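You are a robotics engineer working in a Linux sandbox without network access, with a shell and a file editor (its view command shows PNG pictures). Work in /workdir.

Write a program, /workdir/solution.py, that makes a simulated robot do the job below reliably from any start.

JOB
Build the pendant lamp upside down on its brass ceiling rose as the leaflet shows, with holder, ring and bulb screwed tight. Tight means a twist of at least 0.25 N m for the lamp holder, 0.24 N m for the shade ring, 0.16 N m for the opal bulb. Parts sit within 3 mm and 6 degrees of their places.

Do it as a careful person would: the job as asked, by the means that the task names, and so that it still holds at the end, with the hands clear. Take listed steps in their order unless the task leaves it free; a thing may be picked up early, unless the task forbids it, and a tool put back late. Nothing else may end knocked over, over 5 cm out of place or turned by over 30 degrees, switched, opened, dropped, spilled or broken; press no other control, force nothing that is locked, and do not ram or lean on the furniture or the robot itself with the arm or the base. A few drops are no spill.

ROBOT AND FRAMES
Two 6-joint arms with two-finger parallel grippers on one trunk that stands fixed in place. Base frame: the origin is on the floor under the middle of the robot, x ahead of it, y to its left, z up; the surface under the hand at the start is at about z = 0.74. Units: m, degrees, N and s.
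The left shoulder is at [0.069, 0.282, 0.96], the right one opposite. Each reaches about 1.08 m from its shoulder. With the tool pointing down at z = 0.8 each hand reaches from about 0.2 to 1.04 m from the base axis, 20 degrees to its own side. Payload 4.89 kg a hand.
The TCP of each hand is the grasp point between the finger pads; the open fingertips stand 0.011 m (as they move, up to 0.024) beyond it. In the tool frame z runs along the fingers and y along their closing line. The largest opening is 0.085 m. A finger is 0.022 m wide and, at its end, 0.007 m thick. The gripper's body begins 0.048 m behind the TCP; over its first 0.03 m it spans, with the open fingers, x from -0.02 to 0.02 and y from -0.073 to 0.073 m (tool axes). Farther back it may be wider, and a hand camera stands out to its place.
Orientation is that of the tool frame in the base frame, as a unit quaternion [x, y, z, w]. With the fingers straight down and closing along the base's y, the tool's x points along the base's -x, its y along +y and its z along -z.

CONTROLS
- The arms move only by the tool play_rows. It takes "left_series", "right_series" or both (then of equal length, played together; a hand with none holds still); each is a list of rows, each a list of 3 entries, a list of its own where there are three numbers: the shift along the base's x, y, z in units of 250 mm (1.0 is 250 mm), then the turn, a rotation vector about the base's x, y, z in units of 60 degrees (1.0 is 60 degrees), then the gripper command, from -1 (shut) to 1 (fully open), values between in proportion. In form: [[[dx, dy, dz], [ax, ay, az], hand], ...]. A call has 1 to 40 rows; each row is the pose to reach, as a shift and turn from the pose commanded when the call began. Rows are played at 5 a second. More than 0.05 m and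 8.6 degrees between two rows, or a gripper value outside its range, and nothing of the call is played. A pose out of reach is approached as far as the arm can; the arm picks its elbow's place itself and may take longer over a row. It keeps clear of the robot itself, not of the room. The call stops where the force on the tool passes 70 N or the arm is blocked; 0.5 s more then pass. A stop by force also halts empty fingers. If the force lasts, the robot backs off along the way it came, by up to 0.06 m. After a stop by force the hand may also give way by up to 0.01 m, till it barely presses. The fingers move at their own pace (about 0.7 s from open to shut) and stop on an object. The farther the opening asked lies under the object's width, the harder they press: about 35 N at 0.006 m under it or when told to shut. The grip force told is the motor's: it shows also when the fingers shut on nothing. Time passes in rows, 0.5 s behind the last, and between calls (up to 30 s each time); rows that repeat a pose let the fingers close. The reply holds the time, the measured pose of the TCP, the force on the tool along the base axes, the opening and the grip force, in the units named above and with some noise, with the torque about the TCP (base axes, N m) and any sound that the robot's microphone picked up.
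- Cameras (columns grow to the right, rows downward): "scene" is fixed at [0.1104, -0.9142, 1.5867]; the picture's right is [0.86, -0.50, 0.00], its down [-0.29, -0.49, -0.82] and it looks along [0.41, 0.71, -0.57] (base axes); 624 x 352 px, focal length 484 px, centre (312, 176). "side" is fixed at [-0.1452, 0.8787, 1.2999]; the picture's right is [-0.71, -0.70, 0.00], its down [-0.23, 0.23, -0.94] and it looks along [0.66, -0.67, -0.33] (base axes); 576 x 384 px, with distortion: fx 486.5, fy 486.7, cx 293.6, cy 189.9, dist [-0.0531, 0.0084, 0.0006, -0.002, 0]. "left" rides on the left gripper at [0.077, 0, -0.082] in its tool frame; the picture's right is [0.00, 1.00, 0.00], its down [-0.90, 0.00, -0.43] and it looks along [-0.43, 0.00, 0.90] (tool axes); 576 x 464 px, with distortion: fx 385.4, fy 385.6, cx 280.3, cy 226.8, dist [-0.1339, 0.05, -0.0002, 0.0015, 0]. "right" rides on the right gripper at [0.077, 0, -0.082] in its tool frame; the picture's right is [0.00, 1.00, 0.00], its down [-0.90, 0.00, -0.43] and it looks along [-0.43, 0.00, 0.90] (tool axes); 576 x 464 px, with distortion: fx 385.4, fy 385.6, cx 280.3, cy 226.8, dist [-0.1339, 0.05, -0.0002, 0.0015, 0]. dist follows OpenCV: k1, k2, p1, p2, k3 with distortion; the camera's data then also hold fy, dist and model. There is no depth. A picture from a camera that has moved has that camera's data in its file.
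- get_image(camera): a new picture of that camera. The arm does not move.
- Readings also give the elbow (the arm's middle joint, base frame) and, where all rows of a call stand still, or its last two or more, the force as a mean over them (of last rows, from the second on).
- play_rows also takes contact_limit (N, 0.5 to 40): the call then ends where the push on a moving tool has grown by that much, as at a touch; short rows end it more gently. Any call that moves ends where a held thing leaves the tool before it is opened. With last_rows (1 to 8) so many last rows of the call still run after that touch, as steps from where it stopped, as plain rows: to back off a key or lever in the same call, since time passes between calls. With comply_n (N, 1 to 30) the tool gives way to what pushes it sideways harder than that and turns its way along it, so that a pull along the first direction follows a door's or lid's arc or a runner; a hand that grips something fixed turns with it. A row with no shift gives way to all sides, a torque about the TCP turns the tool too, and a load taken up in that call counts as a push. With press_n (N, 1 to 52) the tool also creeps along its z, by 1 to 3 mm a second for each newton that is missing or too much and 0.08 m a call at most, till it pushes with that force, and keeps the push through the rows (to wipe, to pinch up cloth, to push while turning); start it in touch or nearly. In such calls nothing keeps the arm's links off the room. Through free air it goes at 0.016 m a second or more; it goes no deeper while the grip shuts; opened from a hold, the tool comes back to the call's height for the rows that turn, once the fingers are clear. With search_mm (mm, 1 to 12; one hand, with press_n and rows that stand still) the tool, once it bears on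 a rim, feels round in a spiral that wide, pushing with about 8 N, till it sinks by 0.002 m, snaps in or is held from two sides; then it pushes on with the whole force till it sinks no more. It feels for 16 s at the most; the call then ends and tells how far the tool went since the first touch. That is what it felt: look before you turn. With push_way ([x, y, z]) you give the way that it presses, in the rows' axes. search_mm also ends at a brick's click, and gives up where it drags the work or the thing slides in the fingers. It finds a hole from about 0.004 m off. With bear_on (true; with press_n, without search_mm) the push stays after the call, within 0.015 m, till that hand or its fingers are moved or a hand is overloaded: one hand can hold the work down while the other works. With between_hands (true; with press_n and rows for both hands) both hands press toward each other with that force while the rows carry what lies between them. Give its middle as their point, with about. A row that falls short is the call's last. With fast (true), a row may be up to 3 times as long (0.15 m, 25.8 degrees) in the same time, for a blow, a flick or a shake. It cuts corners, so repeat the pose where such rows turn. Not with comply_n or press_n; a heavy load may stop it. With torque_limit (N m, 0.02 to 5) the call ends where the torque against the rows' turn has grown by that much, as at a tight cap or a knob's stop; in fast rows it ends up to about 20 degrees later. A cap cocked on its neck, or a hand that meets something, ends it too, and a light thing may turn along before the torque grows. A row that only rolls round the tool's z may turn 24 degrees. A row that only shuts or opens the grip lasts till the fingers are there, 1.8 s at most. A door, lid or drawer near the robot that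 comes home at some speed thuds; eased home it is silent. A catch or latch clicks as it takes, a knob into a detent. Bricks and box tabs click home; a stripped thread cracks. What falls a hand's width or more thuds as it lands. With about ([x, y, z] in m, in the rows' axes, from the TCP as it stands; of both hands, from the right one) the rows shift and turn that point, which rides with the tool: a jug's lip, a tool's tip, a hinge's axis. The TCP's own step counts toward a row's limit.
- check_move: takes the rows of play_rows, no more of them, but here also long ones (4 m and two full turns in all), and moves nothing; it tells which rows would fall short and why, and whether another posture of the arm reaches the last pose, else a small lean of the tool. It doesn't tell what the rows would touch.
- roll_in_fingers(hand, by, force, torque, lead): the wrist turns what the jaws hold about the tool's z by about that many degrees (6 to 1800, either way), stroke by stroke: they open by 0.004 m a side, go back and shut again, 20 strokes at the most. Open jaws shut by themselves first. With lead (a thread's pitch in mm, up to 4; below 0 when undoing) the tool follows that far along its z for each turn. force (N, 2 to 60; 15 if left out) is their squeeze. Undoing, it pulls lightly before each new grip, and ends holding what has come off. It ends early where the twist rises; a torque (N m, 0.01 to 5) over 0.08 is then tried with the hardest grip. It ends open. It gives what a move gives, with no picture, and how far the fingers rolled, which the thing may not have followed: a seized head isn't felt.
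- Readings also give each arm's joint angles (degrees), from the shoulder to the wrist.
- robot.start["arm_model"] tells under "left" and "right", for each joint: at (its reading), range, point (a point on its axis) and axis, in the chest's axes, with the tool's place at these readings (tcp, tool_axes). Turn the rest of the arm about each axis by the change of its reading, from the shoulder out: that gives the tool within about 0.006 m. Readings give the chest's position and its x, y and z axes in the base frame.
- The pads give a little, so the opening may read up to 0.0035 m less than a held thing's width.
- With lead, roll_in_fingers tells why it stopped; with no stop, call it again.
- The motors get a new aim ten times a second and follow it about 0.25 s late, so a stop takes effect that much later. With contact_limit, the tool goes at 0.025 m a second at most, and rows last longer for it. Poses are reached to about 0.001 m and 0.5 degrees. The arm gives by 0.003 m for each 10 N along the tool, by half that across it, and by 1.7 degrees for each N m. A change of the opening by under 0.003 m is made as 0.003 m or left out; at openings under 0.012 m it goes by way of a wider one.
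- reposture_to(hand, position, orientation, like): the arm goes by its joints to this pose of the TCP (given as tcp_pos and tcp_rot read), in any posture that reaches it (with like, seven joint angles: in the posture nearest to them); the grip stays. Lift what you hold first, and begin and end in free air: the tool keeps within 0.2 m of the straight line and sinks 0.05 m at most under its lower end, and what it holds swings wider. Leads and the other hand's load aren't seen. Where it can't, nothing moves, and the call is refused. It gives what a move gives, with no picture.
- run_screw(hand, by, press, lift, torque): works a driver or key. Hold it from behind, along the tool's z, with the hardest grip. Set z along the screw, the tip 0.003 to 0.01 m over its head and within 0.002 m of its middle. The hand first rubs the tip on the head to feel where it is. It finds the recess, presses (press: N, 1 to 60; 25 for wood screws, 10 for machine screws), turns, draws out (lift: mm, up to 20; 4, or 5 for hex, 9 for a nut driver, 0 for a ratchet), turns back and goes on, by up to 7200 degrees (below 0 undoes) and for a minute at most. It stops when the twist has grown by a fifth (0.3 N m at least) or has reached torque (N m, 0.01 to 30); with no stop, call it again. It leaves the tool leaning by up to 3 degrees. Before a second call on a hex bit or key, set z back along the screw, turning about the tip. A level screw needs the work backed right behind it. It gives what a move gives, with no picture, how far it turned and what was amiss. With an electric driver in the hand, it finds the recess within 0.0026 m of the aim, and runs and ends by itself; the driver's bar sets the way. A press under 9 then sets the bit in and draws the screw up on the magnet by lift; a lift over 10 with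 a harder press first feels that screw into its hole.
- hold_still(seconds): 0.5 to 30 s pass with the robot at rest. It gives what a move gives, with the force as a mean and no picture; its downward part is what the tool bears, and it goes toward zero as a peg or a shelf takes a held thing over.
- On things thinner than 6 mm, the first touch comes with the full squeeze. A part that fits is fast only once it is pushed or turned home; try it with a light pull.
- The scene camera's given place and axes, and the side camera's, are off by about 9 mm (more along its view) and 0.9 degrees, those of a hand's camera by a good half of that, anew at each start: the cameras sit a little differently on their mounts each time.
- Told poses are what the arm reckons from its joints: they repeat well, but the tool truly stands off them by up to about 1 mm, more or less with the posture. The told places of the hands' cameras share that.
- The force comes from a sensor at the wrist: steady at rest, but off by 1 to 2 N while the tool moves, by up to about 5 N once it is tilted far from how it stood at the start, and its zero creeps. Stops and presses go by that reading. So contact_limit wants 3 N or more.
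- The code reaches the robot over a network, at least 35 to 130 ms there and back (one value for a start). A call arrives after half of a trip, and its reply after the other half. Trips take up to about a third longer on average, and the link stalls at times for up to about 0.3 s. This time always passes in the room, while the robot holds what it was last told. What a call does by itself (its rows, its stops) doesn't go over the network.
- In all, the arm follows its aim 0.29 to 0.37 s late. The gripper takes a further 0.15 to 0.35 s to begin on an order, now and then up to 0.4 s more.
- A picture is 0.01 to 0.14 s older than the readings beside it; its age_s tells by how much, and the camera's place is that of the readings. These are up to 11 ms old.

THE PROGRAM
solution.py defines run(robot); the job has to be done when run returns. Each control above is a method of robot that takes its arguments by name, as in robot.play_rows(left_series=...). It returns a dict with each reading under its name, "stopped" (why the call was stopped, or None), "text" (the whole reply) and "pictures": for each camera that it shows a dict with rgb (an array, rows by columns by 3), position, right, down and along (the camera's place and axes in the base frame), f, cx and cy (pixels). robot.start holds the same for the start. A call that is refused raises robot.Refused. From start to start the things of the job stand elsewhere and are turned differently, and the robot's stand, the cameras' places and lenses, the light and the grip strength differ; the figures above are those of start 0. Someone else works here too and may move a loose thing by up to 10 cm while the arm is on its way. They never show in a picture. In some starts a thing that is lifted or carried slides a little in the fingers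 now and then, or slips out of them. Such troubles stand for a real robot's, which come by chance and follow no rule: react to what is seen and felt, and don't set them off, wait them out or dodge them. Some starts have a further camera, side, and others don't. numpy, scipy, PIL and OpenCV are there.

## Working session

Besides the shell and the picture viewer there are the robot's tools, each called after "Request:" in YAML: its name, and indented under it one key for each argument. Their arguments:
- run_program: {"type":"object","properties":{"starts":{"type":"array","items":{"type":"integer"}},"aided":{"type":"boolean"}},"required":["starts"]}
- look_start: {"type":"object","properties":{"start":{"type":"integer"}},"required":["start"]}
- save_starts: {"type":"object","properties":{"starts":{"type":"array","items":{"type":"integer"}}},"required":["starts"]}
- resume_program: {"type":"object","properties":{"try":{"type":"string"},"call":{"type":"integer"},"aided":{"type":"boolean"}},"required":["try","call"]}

Start 0 reads:
t: 0.0
left_tcp_pos: [0.576, 0.318, 1.0883]
left_tcp_rot: [0.0, 1.0, 0.0, 0.0]
left_wrist_force: [0.0, 0.0, 0.0]
left_ft_torque: [0.0, 0.0, 0.0]
left_finger_gap: 0.0853
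left_grip_force: 0.0
left_joint angles: [-3.6, 2.7, 0.0, 95.2, 97.9, 90.0, -3.6]
left_elbow: [0.0809, 0.4139, 1.385]
right_tcp_pos: [0.5363, -0.1635, 1.1046]
right_tcp_rot: [0.001, 1.0, 0.001, 0.0]
right_wrist_force: [0.0, 0.0, 0.0]
right_ft_torque: [0.0, 0.0, 0.0]
right_finger_gap: 0.0853
right_grip_force: 0.1
right_joint angles: [13.9, 4.5, 0.0, 90.9, 95.5, 89.9, 14.0]
right_elbow: [0.0911, -0.4049, 1.384]
chest position: [0.0, 0.0002, 0.96]
chest axes: [[1.0, -0.0002, 0.0], [0.0002, 1.0, 0.0], [0.0, 0.0, 1.0]]
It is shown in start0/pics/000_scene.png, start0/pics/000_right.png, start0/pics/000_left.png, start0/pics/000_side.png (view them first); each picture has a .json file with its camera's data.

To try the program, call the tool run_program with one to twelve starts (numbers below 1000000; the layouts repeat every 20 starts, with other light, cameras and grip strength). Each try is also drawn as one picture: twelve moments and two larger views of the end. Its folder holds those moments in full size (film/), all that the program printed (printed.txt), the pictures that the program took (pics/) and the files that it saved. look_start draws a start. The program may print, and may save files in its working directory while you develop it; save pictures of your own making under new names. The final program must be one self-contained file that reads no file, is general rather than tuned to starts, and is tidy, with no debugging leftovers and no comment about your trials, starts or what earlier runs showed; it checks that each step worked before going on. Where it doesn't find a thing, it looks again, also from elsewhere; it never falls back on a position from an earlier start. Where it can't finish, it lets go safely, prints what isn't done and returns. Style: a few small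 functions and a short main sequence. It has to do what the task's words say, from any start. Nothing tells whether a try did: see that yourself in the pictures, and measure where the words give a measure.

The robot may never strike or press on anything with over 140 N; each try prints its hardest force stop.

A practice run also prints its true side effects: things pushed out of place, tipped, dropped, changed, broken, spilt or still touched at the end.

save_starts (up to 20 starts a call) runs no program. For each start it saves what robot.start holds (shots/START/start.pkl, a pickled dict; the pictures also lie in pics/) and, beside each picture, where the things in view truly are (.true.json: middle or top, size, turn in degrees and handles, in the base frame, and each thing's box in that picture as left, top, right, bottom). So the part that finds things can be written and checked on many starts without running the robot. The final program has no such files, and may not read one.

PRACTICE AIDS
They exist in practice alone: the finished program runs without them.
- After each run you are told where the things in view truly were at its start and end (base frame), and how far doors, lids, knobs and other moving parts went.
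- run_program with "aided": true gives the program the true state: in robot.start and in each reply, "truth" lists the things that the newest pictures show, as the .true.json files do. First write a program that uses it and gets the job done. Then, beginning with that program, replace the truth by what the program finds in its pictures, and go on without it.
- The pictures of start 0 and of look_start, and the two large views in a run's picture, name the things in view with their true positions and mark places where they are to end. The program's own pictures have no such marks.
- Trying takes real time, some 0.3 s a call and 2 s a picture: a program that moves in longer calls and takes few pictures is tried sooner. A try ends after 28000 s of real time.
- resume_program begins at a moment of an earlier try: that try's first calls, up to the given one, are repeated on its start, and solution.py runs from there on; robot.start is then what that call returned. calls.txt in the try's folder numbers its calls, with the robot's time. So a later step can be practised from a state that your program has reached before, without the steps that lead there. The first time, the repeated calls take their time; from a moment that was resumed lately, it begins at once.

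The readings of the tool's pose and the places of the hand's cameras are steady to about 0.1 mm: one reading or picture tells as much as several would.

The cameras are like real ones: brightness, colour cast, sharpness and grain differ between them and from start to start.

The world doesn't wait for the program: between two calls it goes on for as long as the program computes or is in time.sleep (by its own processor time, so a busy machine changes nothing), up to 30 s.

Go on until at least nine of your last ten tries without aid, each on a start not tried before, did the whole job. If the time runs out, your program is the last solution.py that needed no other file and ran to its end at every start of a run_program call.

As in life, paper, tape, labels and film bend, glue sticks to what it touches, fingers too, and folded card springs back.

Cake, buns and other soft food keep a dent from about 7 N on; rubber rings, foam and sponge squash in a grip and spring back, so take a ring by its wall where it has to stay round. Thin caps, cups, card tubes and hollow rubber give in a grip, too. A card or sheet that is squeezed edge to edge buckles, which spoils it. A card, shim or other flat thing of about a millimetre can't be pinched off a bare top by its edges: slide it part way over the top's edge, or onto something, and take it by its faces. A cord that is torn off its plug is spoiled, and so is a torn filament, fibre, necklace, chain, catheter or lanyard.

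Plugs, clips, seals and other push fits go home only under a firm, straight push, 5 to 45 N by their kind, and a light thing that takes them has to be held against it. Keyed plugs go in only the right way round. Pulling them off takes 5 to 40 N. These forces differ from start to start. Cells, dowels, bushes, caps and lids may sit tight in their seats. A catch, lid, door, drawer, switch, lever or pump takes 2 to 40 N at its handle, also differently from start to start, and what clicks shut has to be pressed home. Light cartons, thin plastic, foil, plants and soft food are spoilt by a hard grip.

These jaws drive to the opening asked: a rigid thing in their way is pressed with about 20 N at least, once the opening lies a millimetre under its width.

```bash
cd /workdir; ls -laR . | head -60; for f in start0/pics/*.json; do echo $f; cat $f; echo; done; nproc; free -g; python3 -c "import cv2, scipy, numpy; print(cv2.__version__, scipy.__version__, numpy.__version__)"
```

```text
.:
total 16
drwxr-xr-x  4 agent agent 4096 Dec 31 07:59 .
drwxr-xr-x 22 root  root  4096 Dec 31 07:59 ..
drwxr-xr-x  2 agent agent 4096 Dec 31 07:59 pics
drwxr-xr-x  3 agent agent 4096 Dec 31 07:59 start0

./pics:
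total 8
drwxr-xr-x 2 agent agent 4096 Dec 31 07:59 .
drwxr-xr-x 4 agent agent 4096 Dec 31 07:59 ..

./start0:
total 12
drwxr-xr-x 3 agent agent 4096 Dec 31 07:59 .
drwxr-xr-x 4 agent agent 4096 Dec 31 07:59 ..
drwxr-xr-x 2 agent agent 4096 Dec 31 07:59 pics

./start0/pics:
total 1288
drwxr-xr-x 2 agent agent   4096 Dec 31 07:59 .
drwxr-xr-x 3 agent agent   4096 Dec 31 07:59 ..
-rw-r--r-- 1 agent agent    273 Jan  1  1970 000_left.json
-rw-r--r-- 1 agent agent 372735 Jan  1  1970 000_left.png
-rw-r--r-- 1 agent agent    272 Jan  1  1970 000_right.json
-rw-r--r-- 1 agent agent 315204 Jan  1  1970 000_right.png
-rw-r--r-- 1 agent agent    199 Jan  1  1970 000_scene.json
-rw-r--r-- 1 agent agent 304062 Jan  1  1970 000_scene.png
-rw-r--r-- 1 agent agent    277 Jan  1  1970 000_side.json
-rw-r--r-- 1 agent agent 296695 Jan  1  1970 000_side.png
start0/pics/000_left.json
{"position": [0.4994, 0.3163, 1.1695], "right": [0.002, 1.0, -0.0002], "down": [0.9026, -0.0017, 0.4306], "along": [0.4306, -0.0011, -0.9026], "f": 385.4, "cx": 280.3, "cy": 226.8, "fy": 385.6, "dist": [-0.1339, 0.05, -0.0002, 0.0015, 0], "model": "radial", "age_s": 0.037}
start0/pics/000_right.json
{"position": [0.459, -0.1624, 1.185], "right": [0.0025, 1.0, 0.0009], "down": [0.9022, -0.0027, 0.4312], "along": [0.4312, -0.0003, -0.9022], "f": 385.4, "cx": 280.3, "cy": 226.8, "fy": 385.6, "dist": [-0.1339, 0.05, -0.0002, 0.0015, 0], "model": "radial", "age_s": 0.054}
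start0/pics/000_scene.json
{"position": [0.1104, -0.9142, 1.5867], "right": [0.8636, -0.5042, 0.0], "down": [-0.2873, -0.4921, -0.8218], "along": [0.4143, 0.7097, -0.5698], "f": 483.6, "cx": 312.0, "cy": 176.0, "age_s": 0.085}
start0/pics/000_side.json
{"position": [-0.1452, 0.8787, 1.2999], "right": [-0.7119, -0.7023, 0.0], "down": [-0.2309, 0.234, -0.9444], "along": [0.6632, -0.6723, -0.3287], "f": 486.5, "cx": 293.6, "cy": 189.9, "fy": 486.7, "dist": [-0.0531, 0.0084, 0.0006, -0.002, 0], "model": "radial", "age_s": 0.119}
2
               total        used        free      shared  buff/cache   available
Mem:               3           0           3           0           0           3
Swap:              0           0           0
4.12.0 1.16.1 2.3.5
```

View /workdir/start0/pics/000_scene.png

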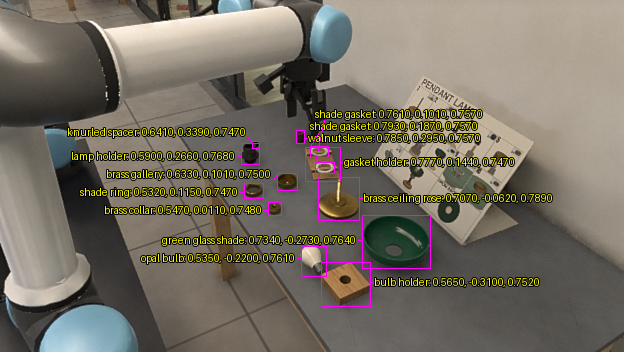

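View /workdir/start0/pics/000_right.png

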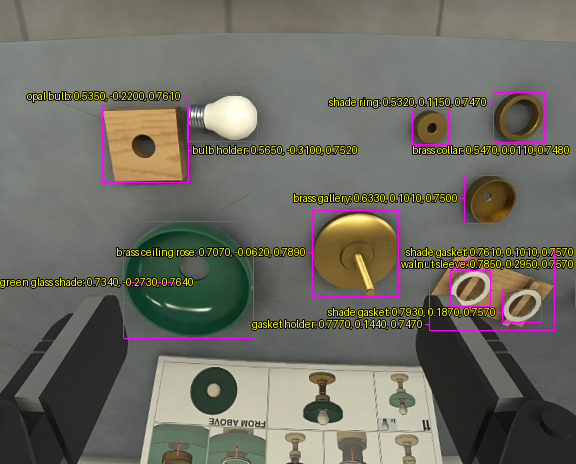

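View /workdir/start0/pics/000_left.png

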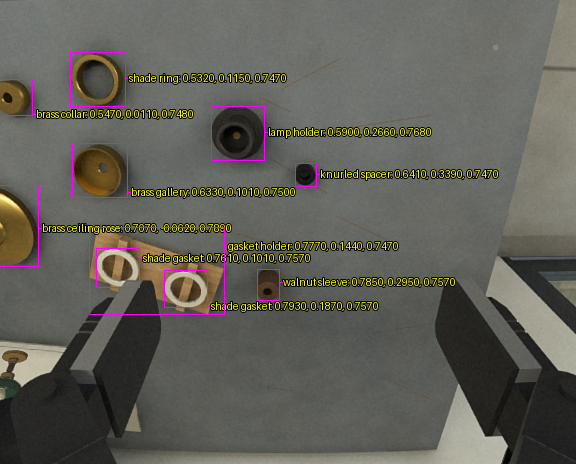

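View /workdir/start0/pics/000_side.png

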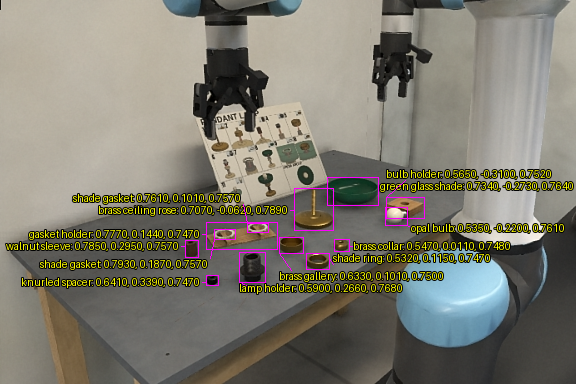

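Request:
save_starts:
  starts: [0,1,2,3,4,5,6,7,8,9,10,11,12,13,14,15,16,17,18,19]

```text
shots/0: start.pkl, pics/000_scene.true.json, pics/000_right.true.json, pics/000_left.true.json, pics/000_side.true.json
shots/1: start.pkl, pics/000_scene.true.json, pics/000_right.true.json, pics/000_left.true.json, pics/000_side.true.json
shots/2: start.pkl, pics/000_scene.true.json, pics/000_right.true.json, pics/000_left.true.json, pics/000_side.true.json
shots/3: start.pkl, pics/000_scene.true.json, pics/000_right.true.json, pics/000_left.true.json, pics/000_side.true.json
shots/4: start.pkl, pics/000_scene.true.json, pics/000_right.true.json, pics/000_left.true.json, pics/000_side.true.json
shots/5: start.pkl, pics/000_scene.true.json, pics/000_right.true.json, pics/000_left.true.json, pics/000_side.true.json
shots/6: start.pkl, pics/000_scene.true.json, pics/000_right.true.json, pics/000_left.true.json, pics/000_side.true.json
shots/7: start.pkl, pics/000_scene.true.json, pics/000_right.true.json, pics/000_left.true.json, pics/000_side.true.json
shots/8: start.pkl, pics/000_scene.true.json, pics/000_right.true.json, pics/000_left.true.json, pics/000_side.true.json
shots/9: start.pkl, pics/000_scene.true.json, pics/000_right.true.json, pics/000_left.true.json, pics/000_side.true.json
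shots/10: start.pkl, pics/000_scene.true.json, pics/000_right.true.json, pics/000_left.true.json, pics/000_side.true.json
shots/11: start.pkl, pics/000_scene.true.json, pics/000_right.true.json, pics/000_left.true.json, pics/000_side.true.json
shots/12: start.pkl, pics/000_scene.true.json, pics/000_right.true.json, pics/000_left.true.json, pics/000_side.true.json
shots/13: start.pkl, pics/000_scene.true.json, pics/000_right.true.json, pics/000_left.true.json, pics/000_side.true.json
shots/14: start.pkl, pics/000_scene.true.json, pics/000_right.true.json, pics/000_left.true.json, pics/000_side.true.json
shots/15: start.pkl, pics/000_scene.true.json, pics/000_right.true.json, pics/000_left.true.json, pics/000_side.true.json
shots/16: start.pkl, pics/000_scene.true.json, pics/000_right.true.json, pics/000_left.true.json, pics/000_side.true.json
shots/17: start.pkl, pics/000_scene.true.json, pics/000_right.true.json, pics/000_left.true.json, pics/000_side.true.json
shots/18: start.pkl, pics/000_scene.true.json, pics/000_right.true.json, pics/000_left.true.json, pics/000_side.true.json
shots/19: start.pkl, pics/000_scene.true.json, pics/000_right.true.json, pics/000_left.true.json, pics/000_side.true.json
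```

```bash
cd /workdir; ls shots/0 shots/0/pics; cat shots/0/pics/000_scene.true.json; echo; python3 -c "
import pickle
d=pickle.load(open('shots/0/start.pkl','rb'))
for k,v in d.items():
    if k=='pictures':
        for c,p in v.items(): print(c,{a:(b if a!='rgb' else b.shape) for a,b in p.items()})
    else: print(k,repr(v))
"
```

```text
shots/0:
pics
start.pkl

shots/0/pics:
000_left.json
000_left.png
000_left.true.json
000_right.json
000_right.png
000_right.true.json
000_scene.json
000_scene.png
000_scene.true.json
000_side.json
000_side.png
000_side.true.json
{"time_s": 0.0, "things": [{"name": "brass ceiling rose", "centre": [0.707, -0.062, 0.789], "size": [0.11, 0.11, 0.099], "yaw": -17.0, "tilt": 0, "foot_top_z": [0.74, 0.839], "box": [318, 177, 359, 220]}, {"name": "brass collar", "centre": [0.547, 0.011, 0.748], "size": [0.036, 0.036, 0.016], "yaw": 63.0, "tilt": 0, "foot_top_z": [0.74, 0.756], "box": [268, 202, 281, 215]}, {"name": "walnut sleeve", "centre": [0.785, 0.295, 0.757], "size": [0.028, 0.028, 0.034], "yaw": -116.0, "tilt": 0, "foot_top_z": [0.74, 0.774], "box": [296, 130, 304, 143]}, {"name": "knurled spacer", "centre": [0.641, 0.339, 0.747], "size": [0.023, 0.023, 0.014], "yaw": -71.0, "tilt": 0, "foot_top_z": [0.74, 0.754], "box": [252, 141, 259, 148]}, {"name": "brass gallery", "centre": [0.633, 0.101, 0.75], "size": [0.058, 0.058, 0.02], "yaw": -91.0, "tilt": 0, "foot_top_z": [0.74, 0.76], "box": [277, 173, 297, 190]}, {"name": "shade gasket", "centre": [0.793, 0.187, 0.757], "size": [0.056, 0.053, 0.004], "yaw": -110.0, "tilt": 0, "foot_top_z": [0.755, 0.759], "box": [310, 146, 328, 157]}, {"name": "shade gasket", "centre": [0.761, 0.101, 0.757], "size": [0.056, 0.053, 0.004], "yaw": -110.0, "tilt": 0, "foot_top_z": [0.755, 0.759], "box":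 [315, 162, 334, 173]}, {"name": "green glass shade", "centre": [0.734, -0.273, 0.764], "size": [0.16, 0.16, 0.048], "yaw": -11.0, "tilt": 0, "foot_top_z": [0.74, 0.788], "box": [362, 215, 430, 268]}, {"name": "lamp holder", "centre": [0.59, 0.266, 0.768], "size": [0.056, 0.056, 0.056], "yaw": 88.0, "tilt": 0, "foot_top_z": [0.74, 0.796], "box": [241, 143, 259, 164]}, {"name": "shade ring", "centre": [0.532, 0.115, 0.747], "size": [0.052, 0.052, 0.015], "yaw": -116.0, "tilt": 0, "foot_top_z": [0.74, 0.755], "box": [244, 183, 263, 198]}, {"name": "opal bulb", "centre": [0.535, -0.22, 0.761], "size": [0.047, 0.047, 0.074], "yaw": -105.0, "tilt": 77, "foot_top_z": [0.728, 0.793], "box": [301, 246, 326, 276]}, {"name": "bulb holder", "centre": [0.565, -0.31, 0.752], "size": [0.08, 0.08, 0.024], "yaw": -90.0, "tilt": 0, "foot_top_z": [0.74, 0.764], "box": [321, 262, 370, 306]}, {"name": "gasket holder", "centre": [0.777, 0.144, 0.747], "size": [0.17, 0.08, 0.015], "yaw": -110.0, "tilt": 0, "foot_top_z": [0.74, 0.755], "box": [305, 147, 340, 181]}]}
stopped None
text 't: 0.0\nleft_tcp_pos: [0.576, 0.318, 1.0883]\nleft_tcp_rot: [0.0, 1.0, 0.0, 0.0]\nleft_wrist_force: [0.0, 0.0, 0.0]\nleft_ft_torque: [0.0, 0.0, 0.0]\nleft_finger_gap: 0.0853\nleft_grip_force: 0.0\nleft_joint angles: [-3.6, 2.7, 0.0, 95.2, 97.9, 90.0, -3.6]\nleft_elbow: [0.0809, 0.4139, 1.385]\nright_tcp_pos: [0.5363, -0.1635, 1.1046]\nright_tcp_rot: [0.001, 1.0, 0.001, 0.0]\nright_wrist_force: [0.0, 0.0, 0.0]\nright_ft_torque: [0.0, 0.0, 0.0]\nright_finger_gap: 0.0853\nright_grip_force: 0.1\nright_joint angles: [13.9, 4.5, 0.0, 90.9, 95.5, 89.9, 14.0]\nright_elbow: [0.0911, -0.4049, 1.384]\nchest position: [0.0, 0.0002, 0.96]\nchest axes: [[1.0, -0.0002, 0.0], [0.0002, 1.0, 0.0], [0.0, 0.0, 1.0]]'
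t 0.0
left_tcp_pos [0.576, 0.318, 1.0883]
left_tcp_rot [0.0, 1.0, 0.0, 0.0]
left_wrist_force [0.0, 0.0, 0.0]
left_ft_torque [0.0, 0.0, 0.0]
left_finger_gap 0.0853
left_grip_force 0.0
left_joint angles [-3.6, 2.7, 0.0, 95.2, 97.9, 90.0, -3.6]
left_elbow [0.0809, 0.4139, 1.385]
right_tcp_pos [0.5363, -0.1635, 1.1046]
right_tcp_rot [0.001, 1.0, 0.001, 0.0]
right_wrist_force [0.0, 0.0, 0.0]
right_ft_torque [0.0, 0.0, 0.0]
right_finger_gap 0.0853
right_grip_force 0.1
right_joint angles [13.9, 4.5, 0.0, 90.9, 95.5, 89.9, 14.0]
right_elbow [0.0911, -0.4049, 1.384]
chest position [0.0, 0.0002, 0.96]
chest axes [[1.0, -0.0002, 0.0], [0.0002, 1.0, 0.0], [0.0, 0.0, 1.0]]
scene {'position': array([ 0.1104, -0.9142,  1.5867]), 'right': array([ 0.8636, -0.5042,  0.    ]), 'down': array([-0.2873, -0.4921, -0.8218]), 'along': array([ 0.4143,  0.7097, -0.5698]), 'f': 483.6, 'cx': 312.0, 'cy': 176.0, 'age_s': 0.085, 'rgb': (352, 624, 3)}
right {'position': array([ 0.459 , -0.1624,  1.185 ]), 'right': array([2.5e-03, 1.0e+00, 9.0e-04]), 'down': array([ 0.9022, -0.0027,  0.4312]), 'along': array([ 4.312e-01, -3.000e-04, -9.022e-01]), 'f': 385.4, 'cx': 280.3, 'cy': 226.8, 'fy': 385.6, 'dist': array([-0.1339,  0.05  , -0.0002,  0.0015,  0.    ]), 'model': 'radial', 'age_s': 0.054, 'rgb': (464, 576, 3)}
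left {'position': array([0.4994, 0.3163, 1.1695]), 'right': array([ 2.e-03,  1.e+00, -2.e-04]), 'down': array([ 0.9026, -0.0017,  0.4306]), 'along': array([ 0.4306, -0.0011, -0.9026]), 'f': 385.4, 'cx': 280.3, 'cy': 226.8, 'fy': 385.6, 'dist': array([-0.1339,  0.05  , -0.0002,  0.0015,  0.    ]), 'model': 'radial', 'age_s': 0.037, 'rgb': (464, 576, 3)}
side {'position': array([-0.1452,  0.8787,  1.2999]), 'right': array([-0.7119, -0.7023,  0.    ]), 'down': array([-0.2309,  0.234 , -0.9444]), 'along': array([ 0.6632, -0.6723, -0.3287]), 'f': 486.5, 'cx': 293.6, 'cy': 189.9, 'fy': 486.7, 'dist': array([-0.0531,  0.0084,  0.0006, -0.002 ,  0.    ]), 'model': 'radial', 'age_s': 0.119, 'rgb': (384, 576, 3)}
arm_model {'left': {'at': [-3.58, 2.74, 0.0, 95.2, 97.92, 89.99, -3.59], 'range': [[-170.0, 170.0], [-95.0, 112.0], [0.0, 0.0], [2.0, 164.0], [-66.0, 273.0], [-170.0, 170.0], [-175.0, 175.0]], 'point': [[0.06, 0.42, 0.0], [0.0686, 0.2823, 0.0], [0.0686, 0.2823, 0.0], [0.0807, 0.4143, 0.4245], [0.4682, 0.4385, 0.3703], [0.4761, 0.3118, 0.3703], [0.5759, 0.318, 0.2703]], 'axis': [[0.0, 0.0, -1.0], [-0.0624, 0.998, 0.0], [0.0, 0.0, 0.0], [-0.0624, 0.998, 0.0], [0.0624, -0.998, 0.0], [0.998, 0.0624, -0.0004], [0.0004, 0.0001, 1.0]], 'slides': [False, False, False, False, False, False, False], 'tcp': [0.5758, 0.318, 0.1282], 'tool_axes': [[-1.0, 0.0003, 0.0004], [0.0003, 1.0, -0.0001], [-0.0004, -0.0001, -1.0]]}, 'right': {'at': [13.94, 4.54, 0.0, 90.89, 95.48, 89.95, 13.99], 'range': [[-170.0, 170.0], [-95.0, 112.0], [0.0, 0.0], [2.0, 164.0], [-66.0, 273.0], [-170.0, 170.0], [-175.0, 175.0]], 'point': [[0.06, -0.42, 0.0], [0.0268, -0.2861, 0.0], [0.0268, -0.2861, 0.0], [0.091, -0.4051, 0.4237], [0.4697, -0.3111, 0.3866], [0.4391, -0.1878, 0.3866], [0.5362, -0.1636, 0.2867]],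 'axis': [[0.0, 0.0, 1.0], [-0.2409, 0.9706, 0.0], [0.0, 0.0, 0.0], [-0.2409, 0.9706, 0.0], [0.2409, -0.9706, 0.0], [-0.9706, -0.2409, -0.0008], [0.0006, 0.0011, -1.0]], 'slides': [False, False, False, False, False, False, False], 'tcp': [0.5363, -0.1635, 0.1446], 'tool_axes': [[-1.0, 0.0009, -0.0006], [0.0009, 1.0, 0.0011], [0.0006, 0.0011, -1.0]]}}
```

```bash
cd /workdir; mkdir -p tools tmp; cat > tools/summ.py <<'E'
import json,pickle,glob,numpy as np
for s in range(20):
    th={}
    for f in glob.glob(f'shots/{s}/pics/*.true.json'):
        for t in json.load(open(f))['things']:
            th[(t['name'],tuple(t['centre']))]=t
    d=pickle.load(open(f'shots/{s}/start.pkl','rb'))
    print('== start',s,d['left_tcp_pos'],d['right_tcp_pos'],d['left_tcp_rot'],d['chest position'],list(d['pictures']), d['pictures']['left']['f'],d['pictures']['left']['rgb'].shape)
    for k in sorted(th):
        t=th[k]; print('  ',t['name'].ljust(20),t['centre'],t['size'],t['yaw'],t['tilt'],t['foot_top_z'],{a:b for a,b in t.items() if a not in('name','centre','size','yaw','tilt','foot_top_z','box')})
E
python3 tools/summ.py > tmp/summ.txt; head -90 tmp/summ.txt; grep == tmp/summ.txt
```

```text
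== start 0 [0.576, 0.318, 1.0883] [0.5363, -0.1635, 1.1046] [0.0, 1.0, 0.0, 0.0] [0.0, 0.0002, 0.96] ['scene', 'right', 'left', 'side'] 385.4 (464, 576, 3)
   brass ceiling rose   [0.707, -0.062, 0.789] [0.11, 0.11, 0.099] -17.0 0 [0.74, 0.839] {}
   brass collar         [0.547, 0.011, 0.748] [0.036, 0.036, 0.016] 63.0 0 [0.74, 0.756] {}
   brass gallery        [0.633, 0.101, 0.75] [0.058, 0.058, 0.02] -91.0 0 [0.74, 0.76] {}
   bulb holder          [0.565, -0.31, 0.752] [0.08, 0.08, 0.024] -90.0 0 [0.74, 0.764] {}
   gasket holder        [0.777, 0.144, 0.747] [0.17, 0.08, 0.015] -110.0 0 [0.74, 0.755] {}
   green glass shade    [0.734, -0.273, 0.764] [0.16, 0.16, 0.048] -11.0 0 [0.74, 0.788] {}
   knurled spacer       [0.641, 0.339, 0.747] [0.023, 0.023, 0.014] -71.0 0 [0.74, 0.754] {}
   lamp holder          [0.59, 0.266, 0.768] [0.056, 0.056, 0.056] 88.0 0 [0.74, 0.796] {}
   opal bulb            [0.535, -0.22, 0.761] [0.047, 0.047, 0.074] -105.0 77 [0.728, 0.793] {}
   shade gasket         [0.761, 0.101, 0.757] [0.056, 0.053, 0.004] -110.0 0 [0.755, 0.759] {}
   shade gasket         [0.793, 0.187, 0.757] [0.056, 0.053, 0.004] -110.0 0 [0.755, 0.759] {}
   shade ring           [0.532, 0.115, 0.747] [0.052, 0.052, 0.015] -116.0 0 [0.74, 0.755] {}
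   walnut sleeve        [0.785, 0.295, 0.757] [0.028, 0.028, 0.034] -116.0 0 [0.74, 0.774] {}
== start 1 [0.6116, 0.4179, 1.0899] [0.656, -0.2355, 1.0429] [0.0, 1.0, 0.0, 0.0] [-0.0001, -0.0001, 0.9598] ['scene', 'right', 'left', 'side'] 385.4 (464, 576, 3)
   brass ceiling rose   [0.748, 0.065, 0.789] [0.11, 0.11, 0.099] 67.0 0 [0.74, 0.839] {}
   brass collar         [0.709, 0.181, 0.748] [0.036, 0.036, 0.016] 116.0 0 [0.74, 0.756] {}
   brass gallery        [0.875, 0.101, 0.75] [0.058, 0.058, 0.02] 177.0 0 [0.74, 0.76] {}
   bulb holder          [0.665, -0.26, 0.752] [0.08, 0.08, 0.024] -90.0 0 [0.74, 0.764] {}
   gasket holder        [0.841, 0.266, 0.747] [0.17, 0.08, 0.015] -79.0 0 [0.74, 0.755] {}
   green glass shade    [0.863, -0.184, 0.764] [0.16, 0.16, 0.048] -56.0 0 [0.74, 0.788] {}
   knurled spacer       [0.967, 0.188, 0.747] [0.023, 0.023, 0.014] 82.0 0 [0.74, 0.754] {}
   lamp holder          [0.706, 0.28, 0.768] [0.056, 0.056, 0.056] -166.0 0 [0.74, 0.796] {}
   opal bulb            [0.677, -0.164, 0.761] [0.047, 0.047, 0.074] 158.0 77 [0.723, 0.798] {}
   shade gasket         [0.832, 0.311, 0.757] [0.056, 0.053, 0.004] -79.0 0 [0.755, 0.759] {}
   shade gasket         [0.85, 0.221, 0.757] [0.056, 0.053, 0.004] -79.0 0 [0.755, 0.759] {}
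   shade ring           [0.608, -0.118, 0.747] [0.052, 0.052, 0.015] -9.0 0 [0.74, 0.755] {}
   walnut sleeve        [0.577, 0.1, 0.757] [0.028, 0.028, 0.034] -1.0 0 [0.74, 0.774] {}
== start 2 [0.5069, 0.3471, 1.0766] [0.5501, -0.106, 1.0929] [0.0, 1.0, 0.0, 0.0] [-0.0001, 0.0, 0.9599] ['scene', 'right', 'left', 'side'] 385.4 (464, 576, 3)
   brass ceiling rose   [0.674, -0.086, 0.789] [0.11, 0.11, 0.099] 144.0 0 [0.74, 0.839] {}
   brass collar         [0.61, 0.134, 0.748] [0.036, 0.036, 0.016] -145.0 0 [0.74, 0.756] {}
   brass gallery        [0.769, 0.402, 0.75] [0.058, 0.058, 0.02] -70.0 0 [0.74, 0.76] {}
   bulb holder          [0.665, -0.26, 0.752] [0.08, 0.08, 0.024] -90.0 0 [0.74, 0.764] {}
   green glass shade    [0.834, -0.35, 0.764] [0.16, 0.16, 0.048] 135.0 0 [0.74, 0.788] {}
   knurled spacer       [0.711, 0.205, 0.747] [0.023, 0.023, 0.014] 9.0 0 [0.74, 0.754] {}
   lamp holder          [0.767, 0.07, 0.768] [0.056, 0.056, 0.056] 41.0 0 [0.74, 0.796] {}
   opal bulb            [0.835, -0.104, 0.761] [0.047, 0.047, 0.074] -4.0 77 [0.728, 0.793] {}
   shade gasket         [0.884, 0.228, 0.757] [0.056, 0.053, 0.004] -88.0 0 [0.755, 0.759] {}
   shade gasket         [0.887, 0.136, 0.757] [0.056, 0.053, 0.004] -88.0 0 [0.755, 0.759] {}
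   shade ring           [0.865, 0.019, 0.747] [0.052, 0.052, 0.015] -170.0 0 [0.74, 0.755] {}
   walnut sleeve        [0.76, 0.263, 0.757] [0.028, 0.028, 0.034] -13.0 0 [0.74, 0.774] {}
== start 3 [0.5238, 0.354, 1.0867] [0.5513, -0.1001, 1.1016] [0.0, 1.0, 0.001, 0.0] [-0.0001, 0.0002, 0.9599] ['scene', 'right', 'left', 'side'] 385.4 (464, 576, 3)
   brass ceiling rose   [0.744, 0.062, 0.789] [0.11, 0.11, 0.099] -100.0 0 [0.74, 0.839] {}
   brass collar         [0.868, 0.211, 0.748] [0.036, 0.036, 0.016] 37.0 0 [0.74, 0.756] {}
   brass gallery        [0.919, 0.026, 0.75] [0.058, 0.058, 0.02] -158.0 0 [0.74, 0.76] {}
   bulb holder          [0.665, -0.16, 0.752] [0.08, 0.08, 0.024] -90.0 0 [0.74, 0.764] {}
   green glass shade    [0.808, -0.246, 0.764] [0.16, 0.16, 0.048] 176.0 0 [0.74, 0.788] {}
   knurled spacer       [0.607, 0.228, 0.747] [0.023, 0.023, 0.014] 69.0 0 [0.74, 0.754] {}
   lamp holder          [0.672, 0.387, 0.768] [0.056, 0.056, 0.056] -110.0 0 [0.74, 0.796] {}
   opal bulb            [0.679, -0.275, 0.761] [0.047, 0.047, 0.074] 1.0 77 [0.72, 0.801] {}
   shade gasket         [0.887, 0.303, 0.757] [0.056, 0.053, 0.004] -105.0 0 [0.755, 0.759] {}
   shade gasket         [0.911, 0.392, 0.757] [0.056, 0.053, 0.004] -105.0 0 [0.755, 0.759] {}
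   shade ring           [0.607, 0.002, 0.747] [0.052, 0.052, 0.015] -55.0 0 [0.74, 0.755] {}
   walnut sleeve        [0.754, 0.272, 0.757] [0.028, 0.028, 0.034] 164.0 0 [0.74, 0.774] {}
== start 4 [0.5181, 0.3587, 1.0727] [0.5525, -0.094, 1.0168] [0.0, 1.0, 0.0, 0.0] [0.0, -0.0, 0.96] ['scene', 'right', 'left', 'side'] 385.4 (464, 576, 3)
   brass ceiling rose   [0.8, 0.097, 0.789] [0.11, 0.11, 0.099] 76.0 0 [0.74, 0.839] {}
   brass collar         [0.916, -0.001, 0.748] [0.036, 0.036, 0.016] -107.0 0 [0.74, 0.756] {}
   brass gallery        [0.683, 0.237, 0.75] [0.058, 0.058, 0.02] 3.0 0 [0.74, 0.76] {}
   bulb holder          [0.665, -0.21, 0.752] [0.08, 0.08, 0.024] -90.0 0 [0.74, 0.764] {}
   green glass shade    [0.809, -0.168, 0.764] [0.16, 0.16, 0.048] 87.0 0 [0.74, 0.788] {}
   knurled spacer       [0.636, 0.323, 0.747] [0.023, 0.023, 0.014] -32.0 0 [0.74, 0.754] {}
   lamp holder          [0.59, 0.193, 0.768] [0.056, 0.056, 0.056] -175.0 0 [0.74, 0.796] {}
   opal bulb            [0.642, 0.026, 0.76] [0.047, 0.047, 0.074] 68.0 78 [0.724, 0.796] {}
   shade gasket         [0.879, 0.256, 0.757] [0.056, 0.053, 0.004] -96.0 0 [0.755, 0.759] {}
   shade gasket         [0.888, 0.347, 0.757] [0.056, 0.053, 0.004] -96.0 0 [0.755, 0.759] {}
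   shade ring           [0.923, 0.159, 0.747] [0.052, 0.052, 0.015] 62.0 0 [0.74, 0.755] {}
   walnut sleeve        [0.97, 0.313, 0.757] [0.028, 0.028, 0.034] 48.0 0 [0.74, 0.774] {}
== start 5 [0.4867, 0.3937, 1.066] [0.5535, -0.0913, 1.0205] [-0.001, 1.0, 0.0, 0.0] [0.0, 0.0002, 0.96] ['scene', 'right', 'left', 'side'] 385.4 (464, 576, 3)
   brass ceiling rose   [0.526, -0.074, 0.789] [0.11, 0.11, 0.099] -25.0 0 [0.74, 0.839] {}
   brass collar         [0.667, 0.034, 0.748] [0.036, 0.036, 0.016] -116.0 0 [0.74, 0.756] {}
   brass gallery        [0.505, 0.395, 0.75] [0.058, 0.058, 0.02] -168.0 0 [0.74, 0.76] {}
   bulb holder          [0.565, -0.21, 0.752] [0.08, 0.08, 0.024] -90.0 0 [0.74, 0.764] {}
   green glass shade    [0.794, -0.202, 0.764] [0.16, 0.16, 0.048] -120.0 0 [0.74, 0.788] {}
   knurled spacer       [0.558, 0.327, 0.747] [0.023, 0.023, 0.014] 31.0 0 [0.74, 0.754] {}
   lamp holder          [0.649, 0.46, 0.768] [0.056, 0.056, 0.056] -136.0 0 [0.74, 0.796] {}
   opal bulb            [0.616, -0.291, 0.761] [0.047, 0.047, 0.074] 102.0 77 [0.728, 0.793] {}
   shade gasket         [0.795, 0.314, 0.757] [0.056, 0.053, 0.004] -60.0 0 [0.755, 0.759] {}
   shade gasket         [0.841, 0.235, 0.757] [0.056, 0.053, 0.004] -60.0 0 [0.755, 0.759] {}
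   shade ring           [0.828, 0.055, 0.747] [0.052, 0.052, 0.015] 45.0 0 [0.74, 0.755] {}
   walnut sleeve        [0.532, 0.247, 0.757] [0.028, 0.028, 0.034] -3.0 0 [0.74, 0.774] {}
== start 6 [0.5559, 0.4316, 1.0488] [0.5586, -0.0438, 1.0252] [0.0, 1.0, 0.0, 0.0] [0.0, -0.0, 0.96] ['scene', 'right', 'left', 'side'] 385.4 (464, 576, 3)
   brass ceiling rose   [0.629, 0.155, 0.789] [0.11, 0.11, 0.099] 27.0 0 [0.74, 0.839] {}
   brass collar         [0.748, 0.434, 0.748] [0.036, 0.036, 0.016] -142.0 0 [0.74, 0.756] {}
   brass gallery        [0.771, 0.247, 0.75] [0.058, 0.058, 0.02] 165.0 0 [0.74, 0.76] {}
   bulb holder          [0.665, -0.21, 0.752] [0.08, 0.08, 0.024] -90.0 0 [0.74, 0.764] {}
   green glass shade    [0.803, 0.033, 0.764] [0.16, 0.16, 0.048] 93.0 0 [0.74, 0.788] {}
   knurled spacer       [0.66, 0.324, 0.747] [0.023, 0.023, 0.014] -87.0 0 [0.74, 0.754] {}
   lamp holder          [0.783, 0.354, 0.768] [0.056, 0.056, 0.056] -103.0 0 [0.74, 0.796] {}
   opal bulb            [0.644, -0.048, 0.761] [0.047, 0.047, 0.074] 174.0 77 [0.728, 0.793] {}
   shade gasket         [0.878, 0.282, 0.757] [0.056, 0.053, 0.004] -89.0 0 [0.755, 0.759] {}
== start 0 [0.576, 0.318, 1.0883] [0.5363, -0.1635, 1.1046] [0.0, 1.0, 0.0, 0.0] [0.0, 0.0002, 0.96] ['scene', 'right', 'left', 'side'] 385.4 (464, 576, 3)
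== start 1 [0.6116, 0.4179, 1.0899] [0.656, -0.2355, 1.0429] [0.0, 1.0, 0.0, 0.0] [-0.0001, -0.0001, 0.9598] ['scene', 'right', 'left', 'side'] 385.4 (464, 576, 3)
== start 2 [0.5069, 0.3471, 1.0766] [0.5501, -0.106, 1.0929] [0.0, 1.0, 0.0, 0.0] [-0.0001, 0.0, 0.9599] ['scene', 'right', 'left', 'side'] 385.4 (464, 576, 3)
== start 3 [0.5238, 0.354, 1.0867] [0.5513, -0.1001, 1.1016] [0.0, 1.0, 0.001, 0.0] [-0.0001, 0.0002, 0.9599] ['scene', 'right', 'left', 'side'] 385.4 (464, 576, 3)
== start 4 [0.5181, 0.3587, 1.0727] [0.5525, -0.094, 1.0168] [0.0, 1.0, 0.0, 0.0] [0.0, -0.0, 0.96] ['scene', 'right', 'left', 'side'] 385.4 (464, 576, 3)
== start 5 [0.4867, 0.3937, 1.066] [0.5535, -0.0913, 1.0205] [-0.001, 1.0, 0.0, 0.0] [0.0, 0.0002, 0.96] ['scene', 'right', 'left', 'side'] 385.4 (464, 576, 3)
== start 6 [0.5559, 0.4316, 1.0488] [0.5586, -0.0438, 1.0252] [0.0, 1.0, 0.0, 0.0] [0.0, -0.0, 0.96] ['scene', 'right', 'left', 'side'] 385.4 (464, 576, 3)
== start 7 [0.6647, 0.2657, 1.0426] [0.6836, -0.2909, 1.0353] [0.001, 1.0, 0.0, 0.001] [-0.0, 0.0001, 0.9599] ['scene', 'right', 'left', 'side'] 385.4 (464, 576, 3)
== start 8 [0.5917, 0.2007, 1.0536] [0.6181, -0.3213, 1.1125] [0.0, 1.0, 0.0, 0.0] [0.0, 0.0, 0.9601] ['scene', 'right', 'left', 'side'] 385.4 (464, 576, 3)
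== start 9 [0.5872, 0.2974, 1.0676] [0.5907, -0.2164, 1.0783] [0.0, 1.0, 0.0, 0.0] [0.0, 0.0001, 0.96] ['scene', 'right', 'left', 'side'] 385.4 (464, 576, 3)
== start 10 [0.5139, 0.4624, 1.0457] [0.474, -0.0217, 1.114] [0.0, 1.0, 0.0, -0.001] [-0.0002, -0.0001, 0.9598] ['scene', 'right', 'left', 'side'] 385.4 (464, 576, 3)
== start 11 [0.5046, 0.2446, 1.0542] [0.6089, -0.1991, 1.0497] [-0.001, 1.0, -0.001, 0.001] [0.0001, 0.0001, 0.96] ['scene', 'right', 'left', 'side'] 385.4 (464, 576, 3)
== start 12 [0.6114, 0.2196, 1.0423] [0.6347, -0.2635, 1.0447] [0.0, 1.0, 0.0, 0.0] [0.0, -0.0, 0.96] ['scene', 'right', 'left', 'side'] 385.4 (464, 576, 3)
== start 13 [0.6352, 0.3309, 1.1022] [0.5494, -0.1128, 1.0594] [0.0, 1.0, 0.0, 0.0] [-0.0001, -0.0001, 0.9598] ['scene', 'right', 'left', 'side'] 385.4 (464, 576, 3)
== start 14 [0.5199, 0.2107, 1.0878] [0.5163, -0.2177, 1.1109] [-0.001, 1.0, 0.0, 0.0] [-0.0, 0.0001, 0.96] ['scene', 'right', 'left', 'side'] 385.4 (464, 576, 3)
== start 15 [0.6313, 0.4389, 1.0298] [0.5444, -0.1319, 1.0925] [0.0, 1.0, 0.0, 0.0] [0.0, -0.0001, 0.9599] ['scene', 'right', 'left', 'side'] 385.4 (464, 576, 3)
== start 16 [0.4858, 0.4511, 1.1012] [0.5593, -0.0359, 1.0259] [0.0, 1.0, 0.0, 0.0] [-0.0001, 0.0001, 0.9599] ['scene', 'right', 'left', 'side'] 385.4 (464, 576, 3)
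== start 17 [0.6259, 0.323, 1.0387] [0.5905, -0.2038, 1.0359] [0.0, 1.0, 0.0, 0.0] [-0.0, 0.0, 0.9601] ['scene', 'right', 'left', 'side'] 385.4 (464, 576, 3)
== start 18 [0.5985, 0.1764, 1.0254] [0.5379, -0.2923, 1.1015] [0.0, 1.0, 0.0, 0.0] [0.0001, 0.0, 0.9601] ['scene', 'right', 'left', 'side'] 385.4 (464, 576, 3)
== start 19 [0.6207, 0.274, 1.1012] [0.5818, -0.2386, 1.075] [0.0, 1.0, 0.0, 0.001] [0.0001, 0.0001, 0.9601] ['scene', 'right', 'left', 'side'] 385.4 (464, 576, 3)
```

```bash
cd /workdir; cat > tools/mont.py <<'E'
import sys,cv2,numpy as np
def mont(ims,cols,out,scale=1):
    ims=[cv2.resize(i,None,fx=scale,fy=scale,interpolation=cv2.INTER_AREA if scale<1 else cv2.INTER_CUBIC) if scale!=1 else i for i in ims]
    h=max(i.shape[0] for i in ims);w=max(i.shape[1] for i in ims)
    rows=(len(ims)+cols-1)//cols
    M=np.zeros((rows*h,cols*w,3),np.uint8)
    for k,i in enumerate(ims):
        r,c=divmod(k,cols); M[r*h:r*h+i.shape[0],c*w:c*w+i.shape[1]]=i
    cv2.imwrite(out,M)
if __name__=='__main__':
    out,cols,scale=sys.argv[1],int(sys.argv[2]),float(sys.argv[3])
    mont([cv2.imread(f) for f in sys.argv[4:]],cols,out,scale)
E
python3 tools/mont.py tmp/m.png 3 1 shots/{1,2,3,4,5,6,7,8,9,10,11,12}/pics/000_scene.png
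```

```text
(no output)
```

View /workdir/tmp/m.png

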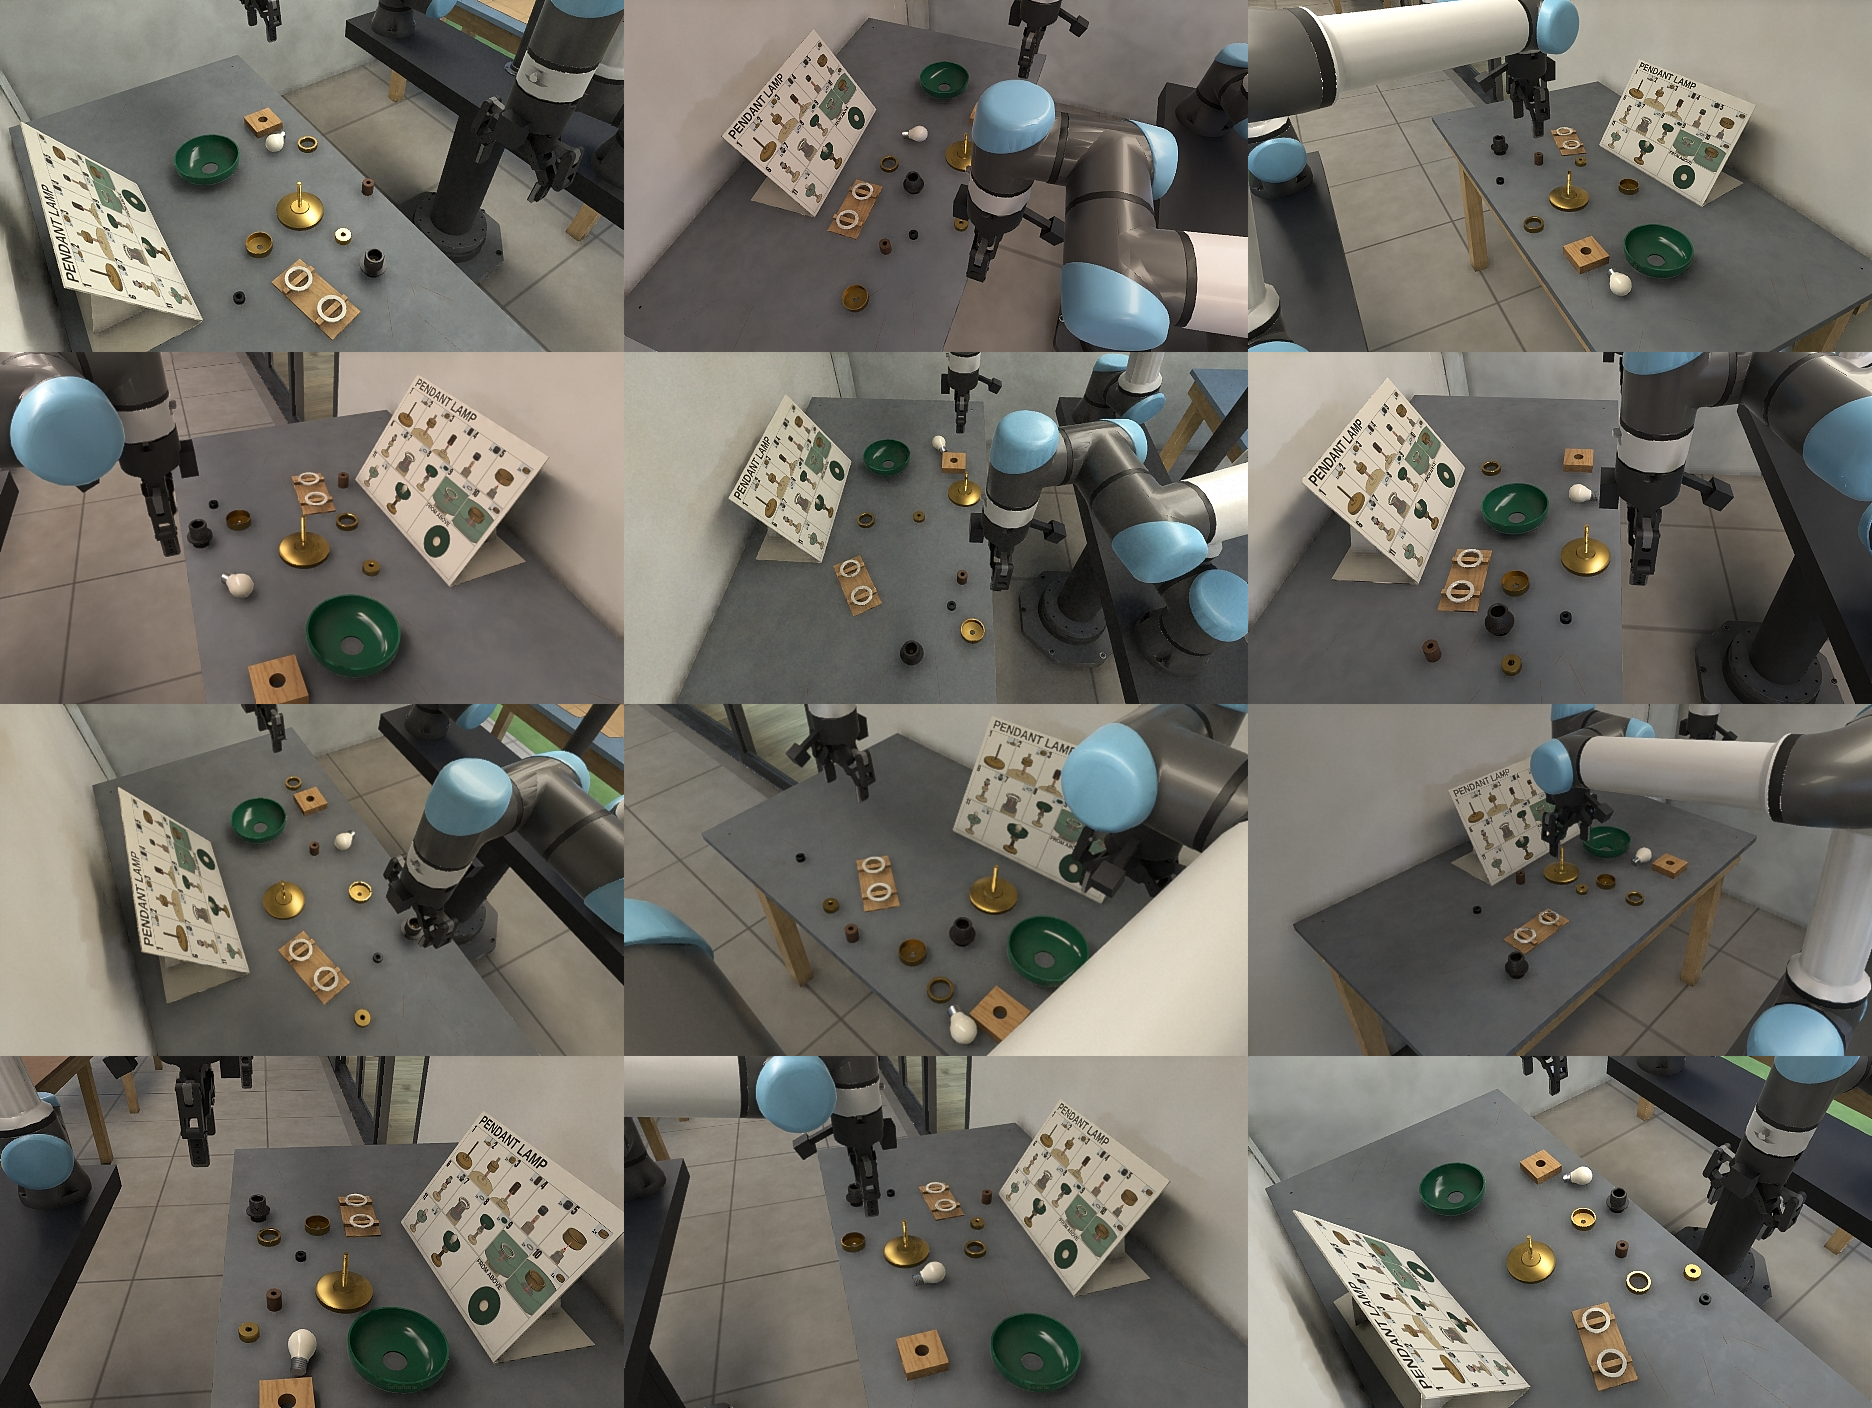

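```bash
cd /workdir; cat > tools/summ2.py <<'E'
import json,pickle,glob,numpy as np,collections,cv2
A=collections.defaultdict(list)
ims=[]
for s in range(20):
    th={}
    for f in glob.glob(f'shots/{s}/pics/*.true.json'):
        for t in json.load(open(f))['things']:
            th[(t['name'],tuple(t['centre']))]=t
    im=np.full((300,440,3),255,np.uint8)
    P=lambda x,y:(int(250-y*400),int(290-(x-0.4)*400))
    cv2.line(im,P(.4,0),P(1.1,0),(200,200,200))
    for x in(.5,.6,.7,.8,.9,1.0): cv2.line(im,P(x,-.5),P(x,.7),(220,220,220))
    for k,t in th.items():
        A[t['name']].append(t['centre']+t['size']+[t['tilt']])
        c=t['centre']
        if 'holder' in t['name'] and 'lamp' not in t['name']:
            a=np.radians(t['yaw']);R=np.array([[np.cos(a),-np.sin(a)],[np.sin(a),np.cos(a)]])
            pts=[P(*(np.array(c[:2])+R@(np.array(t['size'][:2])/2*q))) for q in([1,1],[1,-1],[-1,-1],[-1,1])]
            cv2.polylines(im,[np.array(pts)],True,(0,100,200))
        else:
            cv2.circle(im,P(*c[:2]),int(t['size'][0]*200),(255,0,0) if 'bulb' in t['name'] else (0,0,255) if 'rose' in t['name'] else (0,0,0))
            cv2.putText(im,t['name'].split()[-1][:3],P(c[0]-.008,c[1]+.02),0,.33,(0,120,0))
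    cv2.putText(im,str(s),(5,20),0,.7,(0,0,0)); cv2.rectangle(im,(0,0),(439,299),0)
    ims.append(im)
for k,v in A.items():
    v=np.array(v);print(k.ljust(20),len(v),v.min(0),v.max(0))
from mont import mont
mont(ims,4,'tmp/m.png')
E
PYTHONPATH=tools python3 -c "import numpy as np; np.set_printoptions(suppress=True,linewidth=200); exec(open('tools/summ2.py').read())"
```

```text
Traceback (most recent call last):
  File "<string>", line 1, in <module>
    import numpy as np; np.set_printoptions(suppress=True,linewidth=200); exec(open('tools/summ2.py').read())
                                                                          ~~~~^^^^^^^^^^^^^^^^^^^^^^^^^^^^^^^
  File "<string>", line 1, in <module>
    import numpy as np; np.set_printoptions(suppress=True,linewidth=200); exec(open('tools/summ2.py').read())
    ^^^^^^^^^^^^^^^^^^^^^^^^^^^^^^^^^^^^^^^^^^^^^^^^^^^
ModuleNotFoundError: No module named 'cv2'
```

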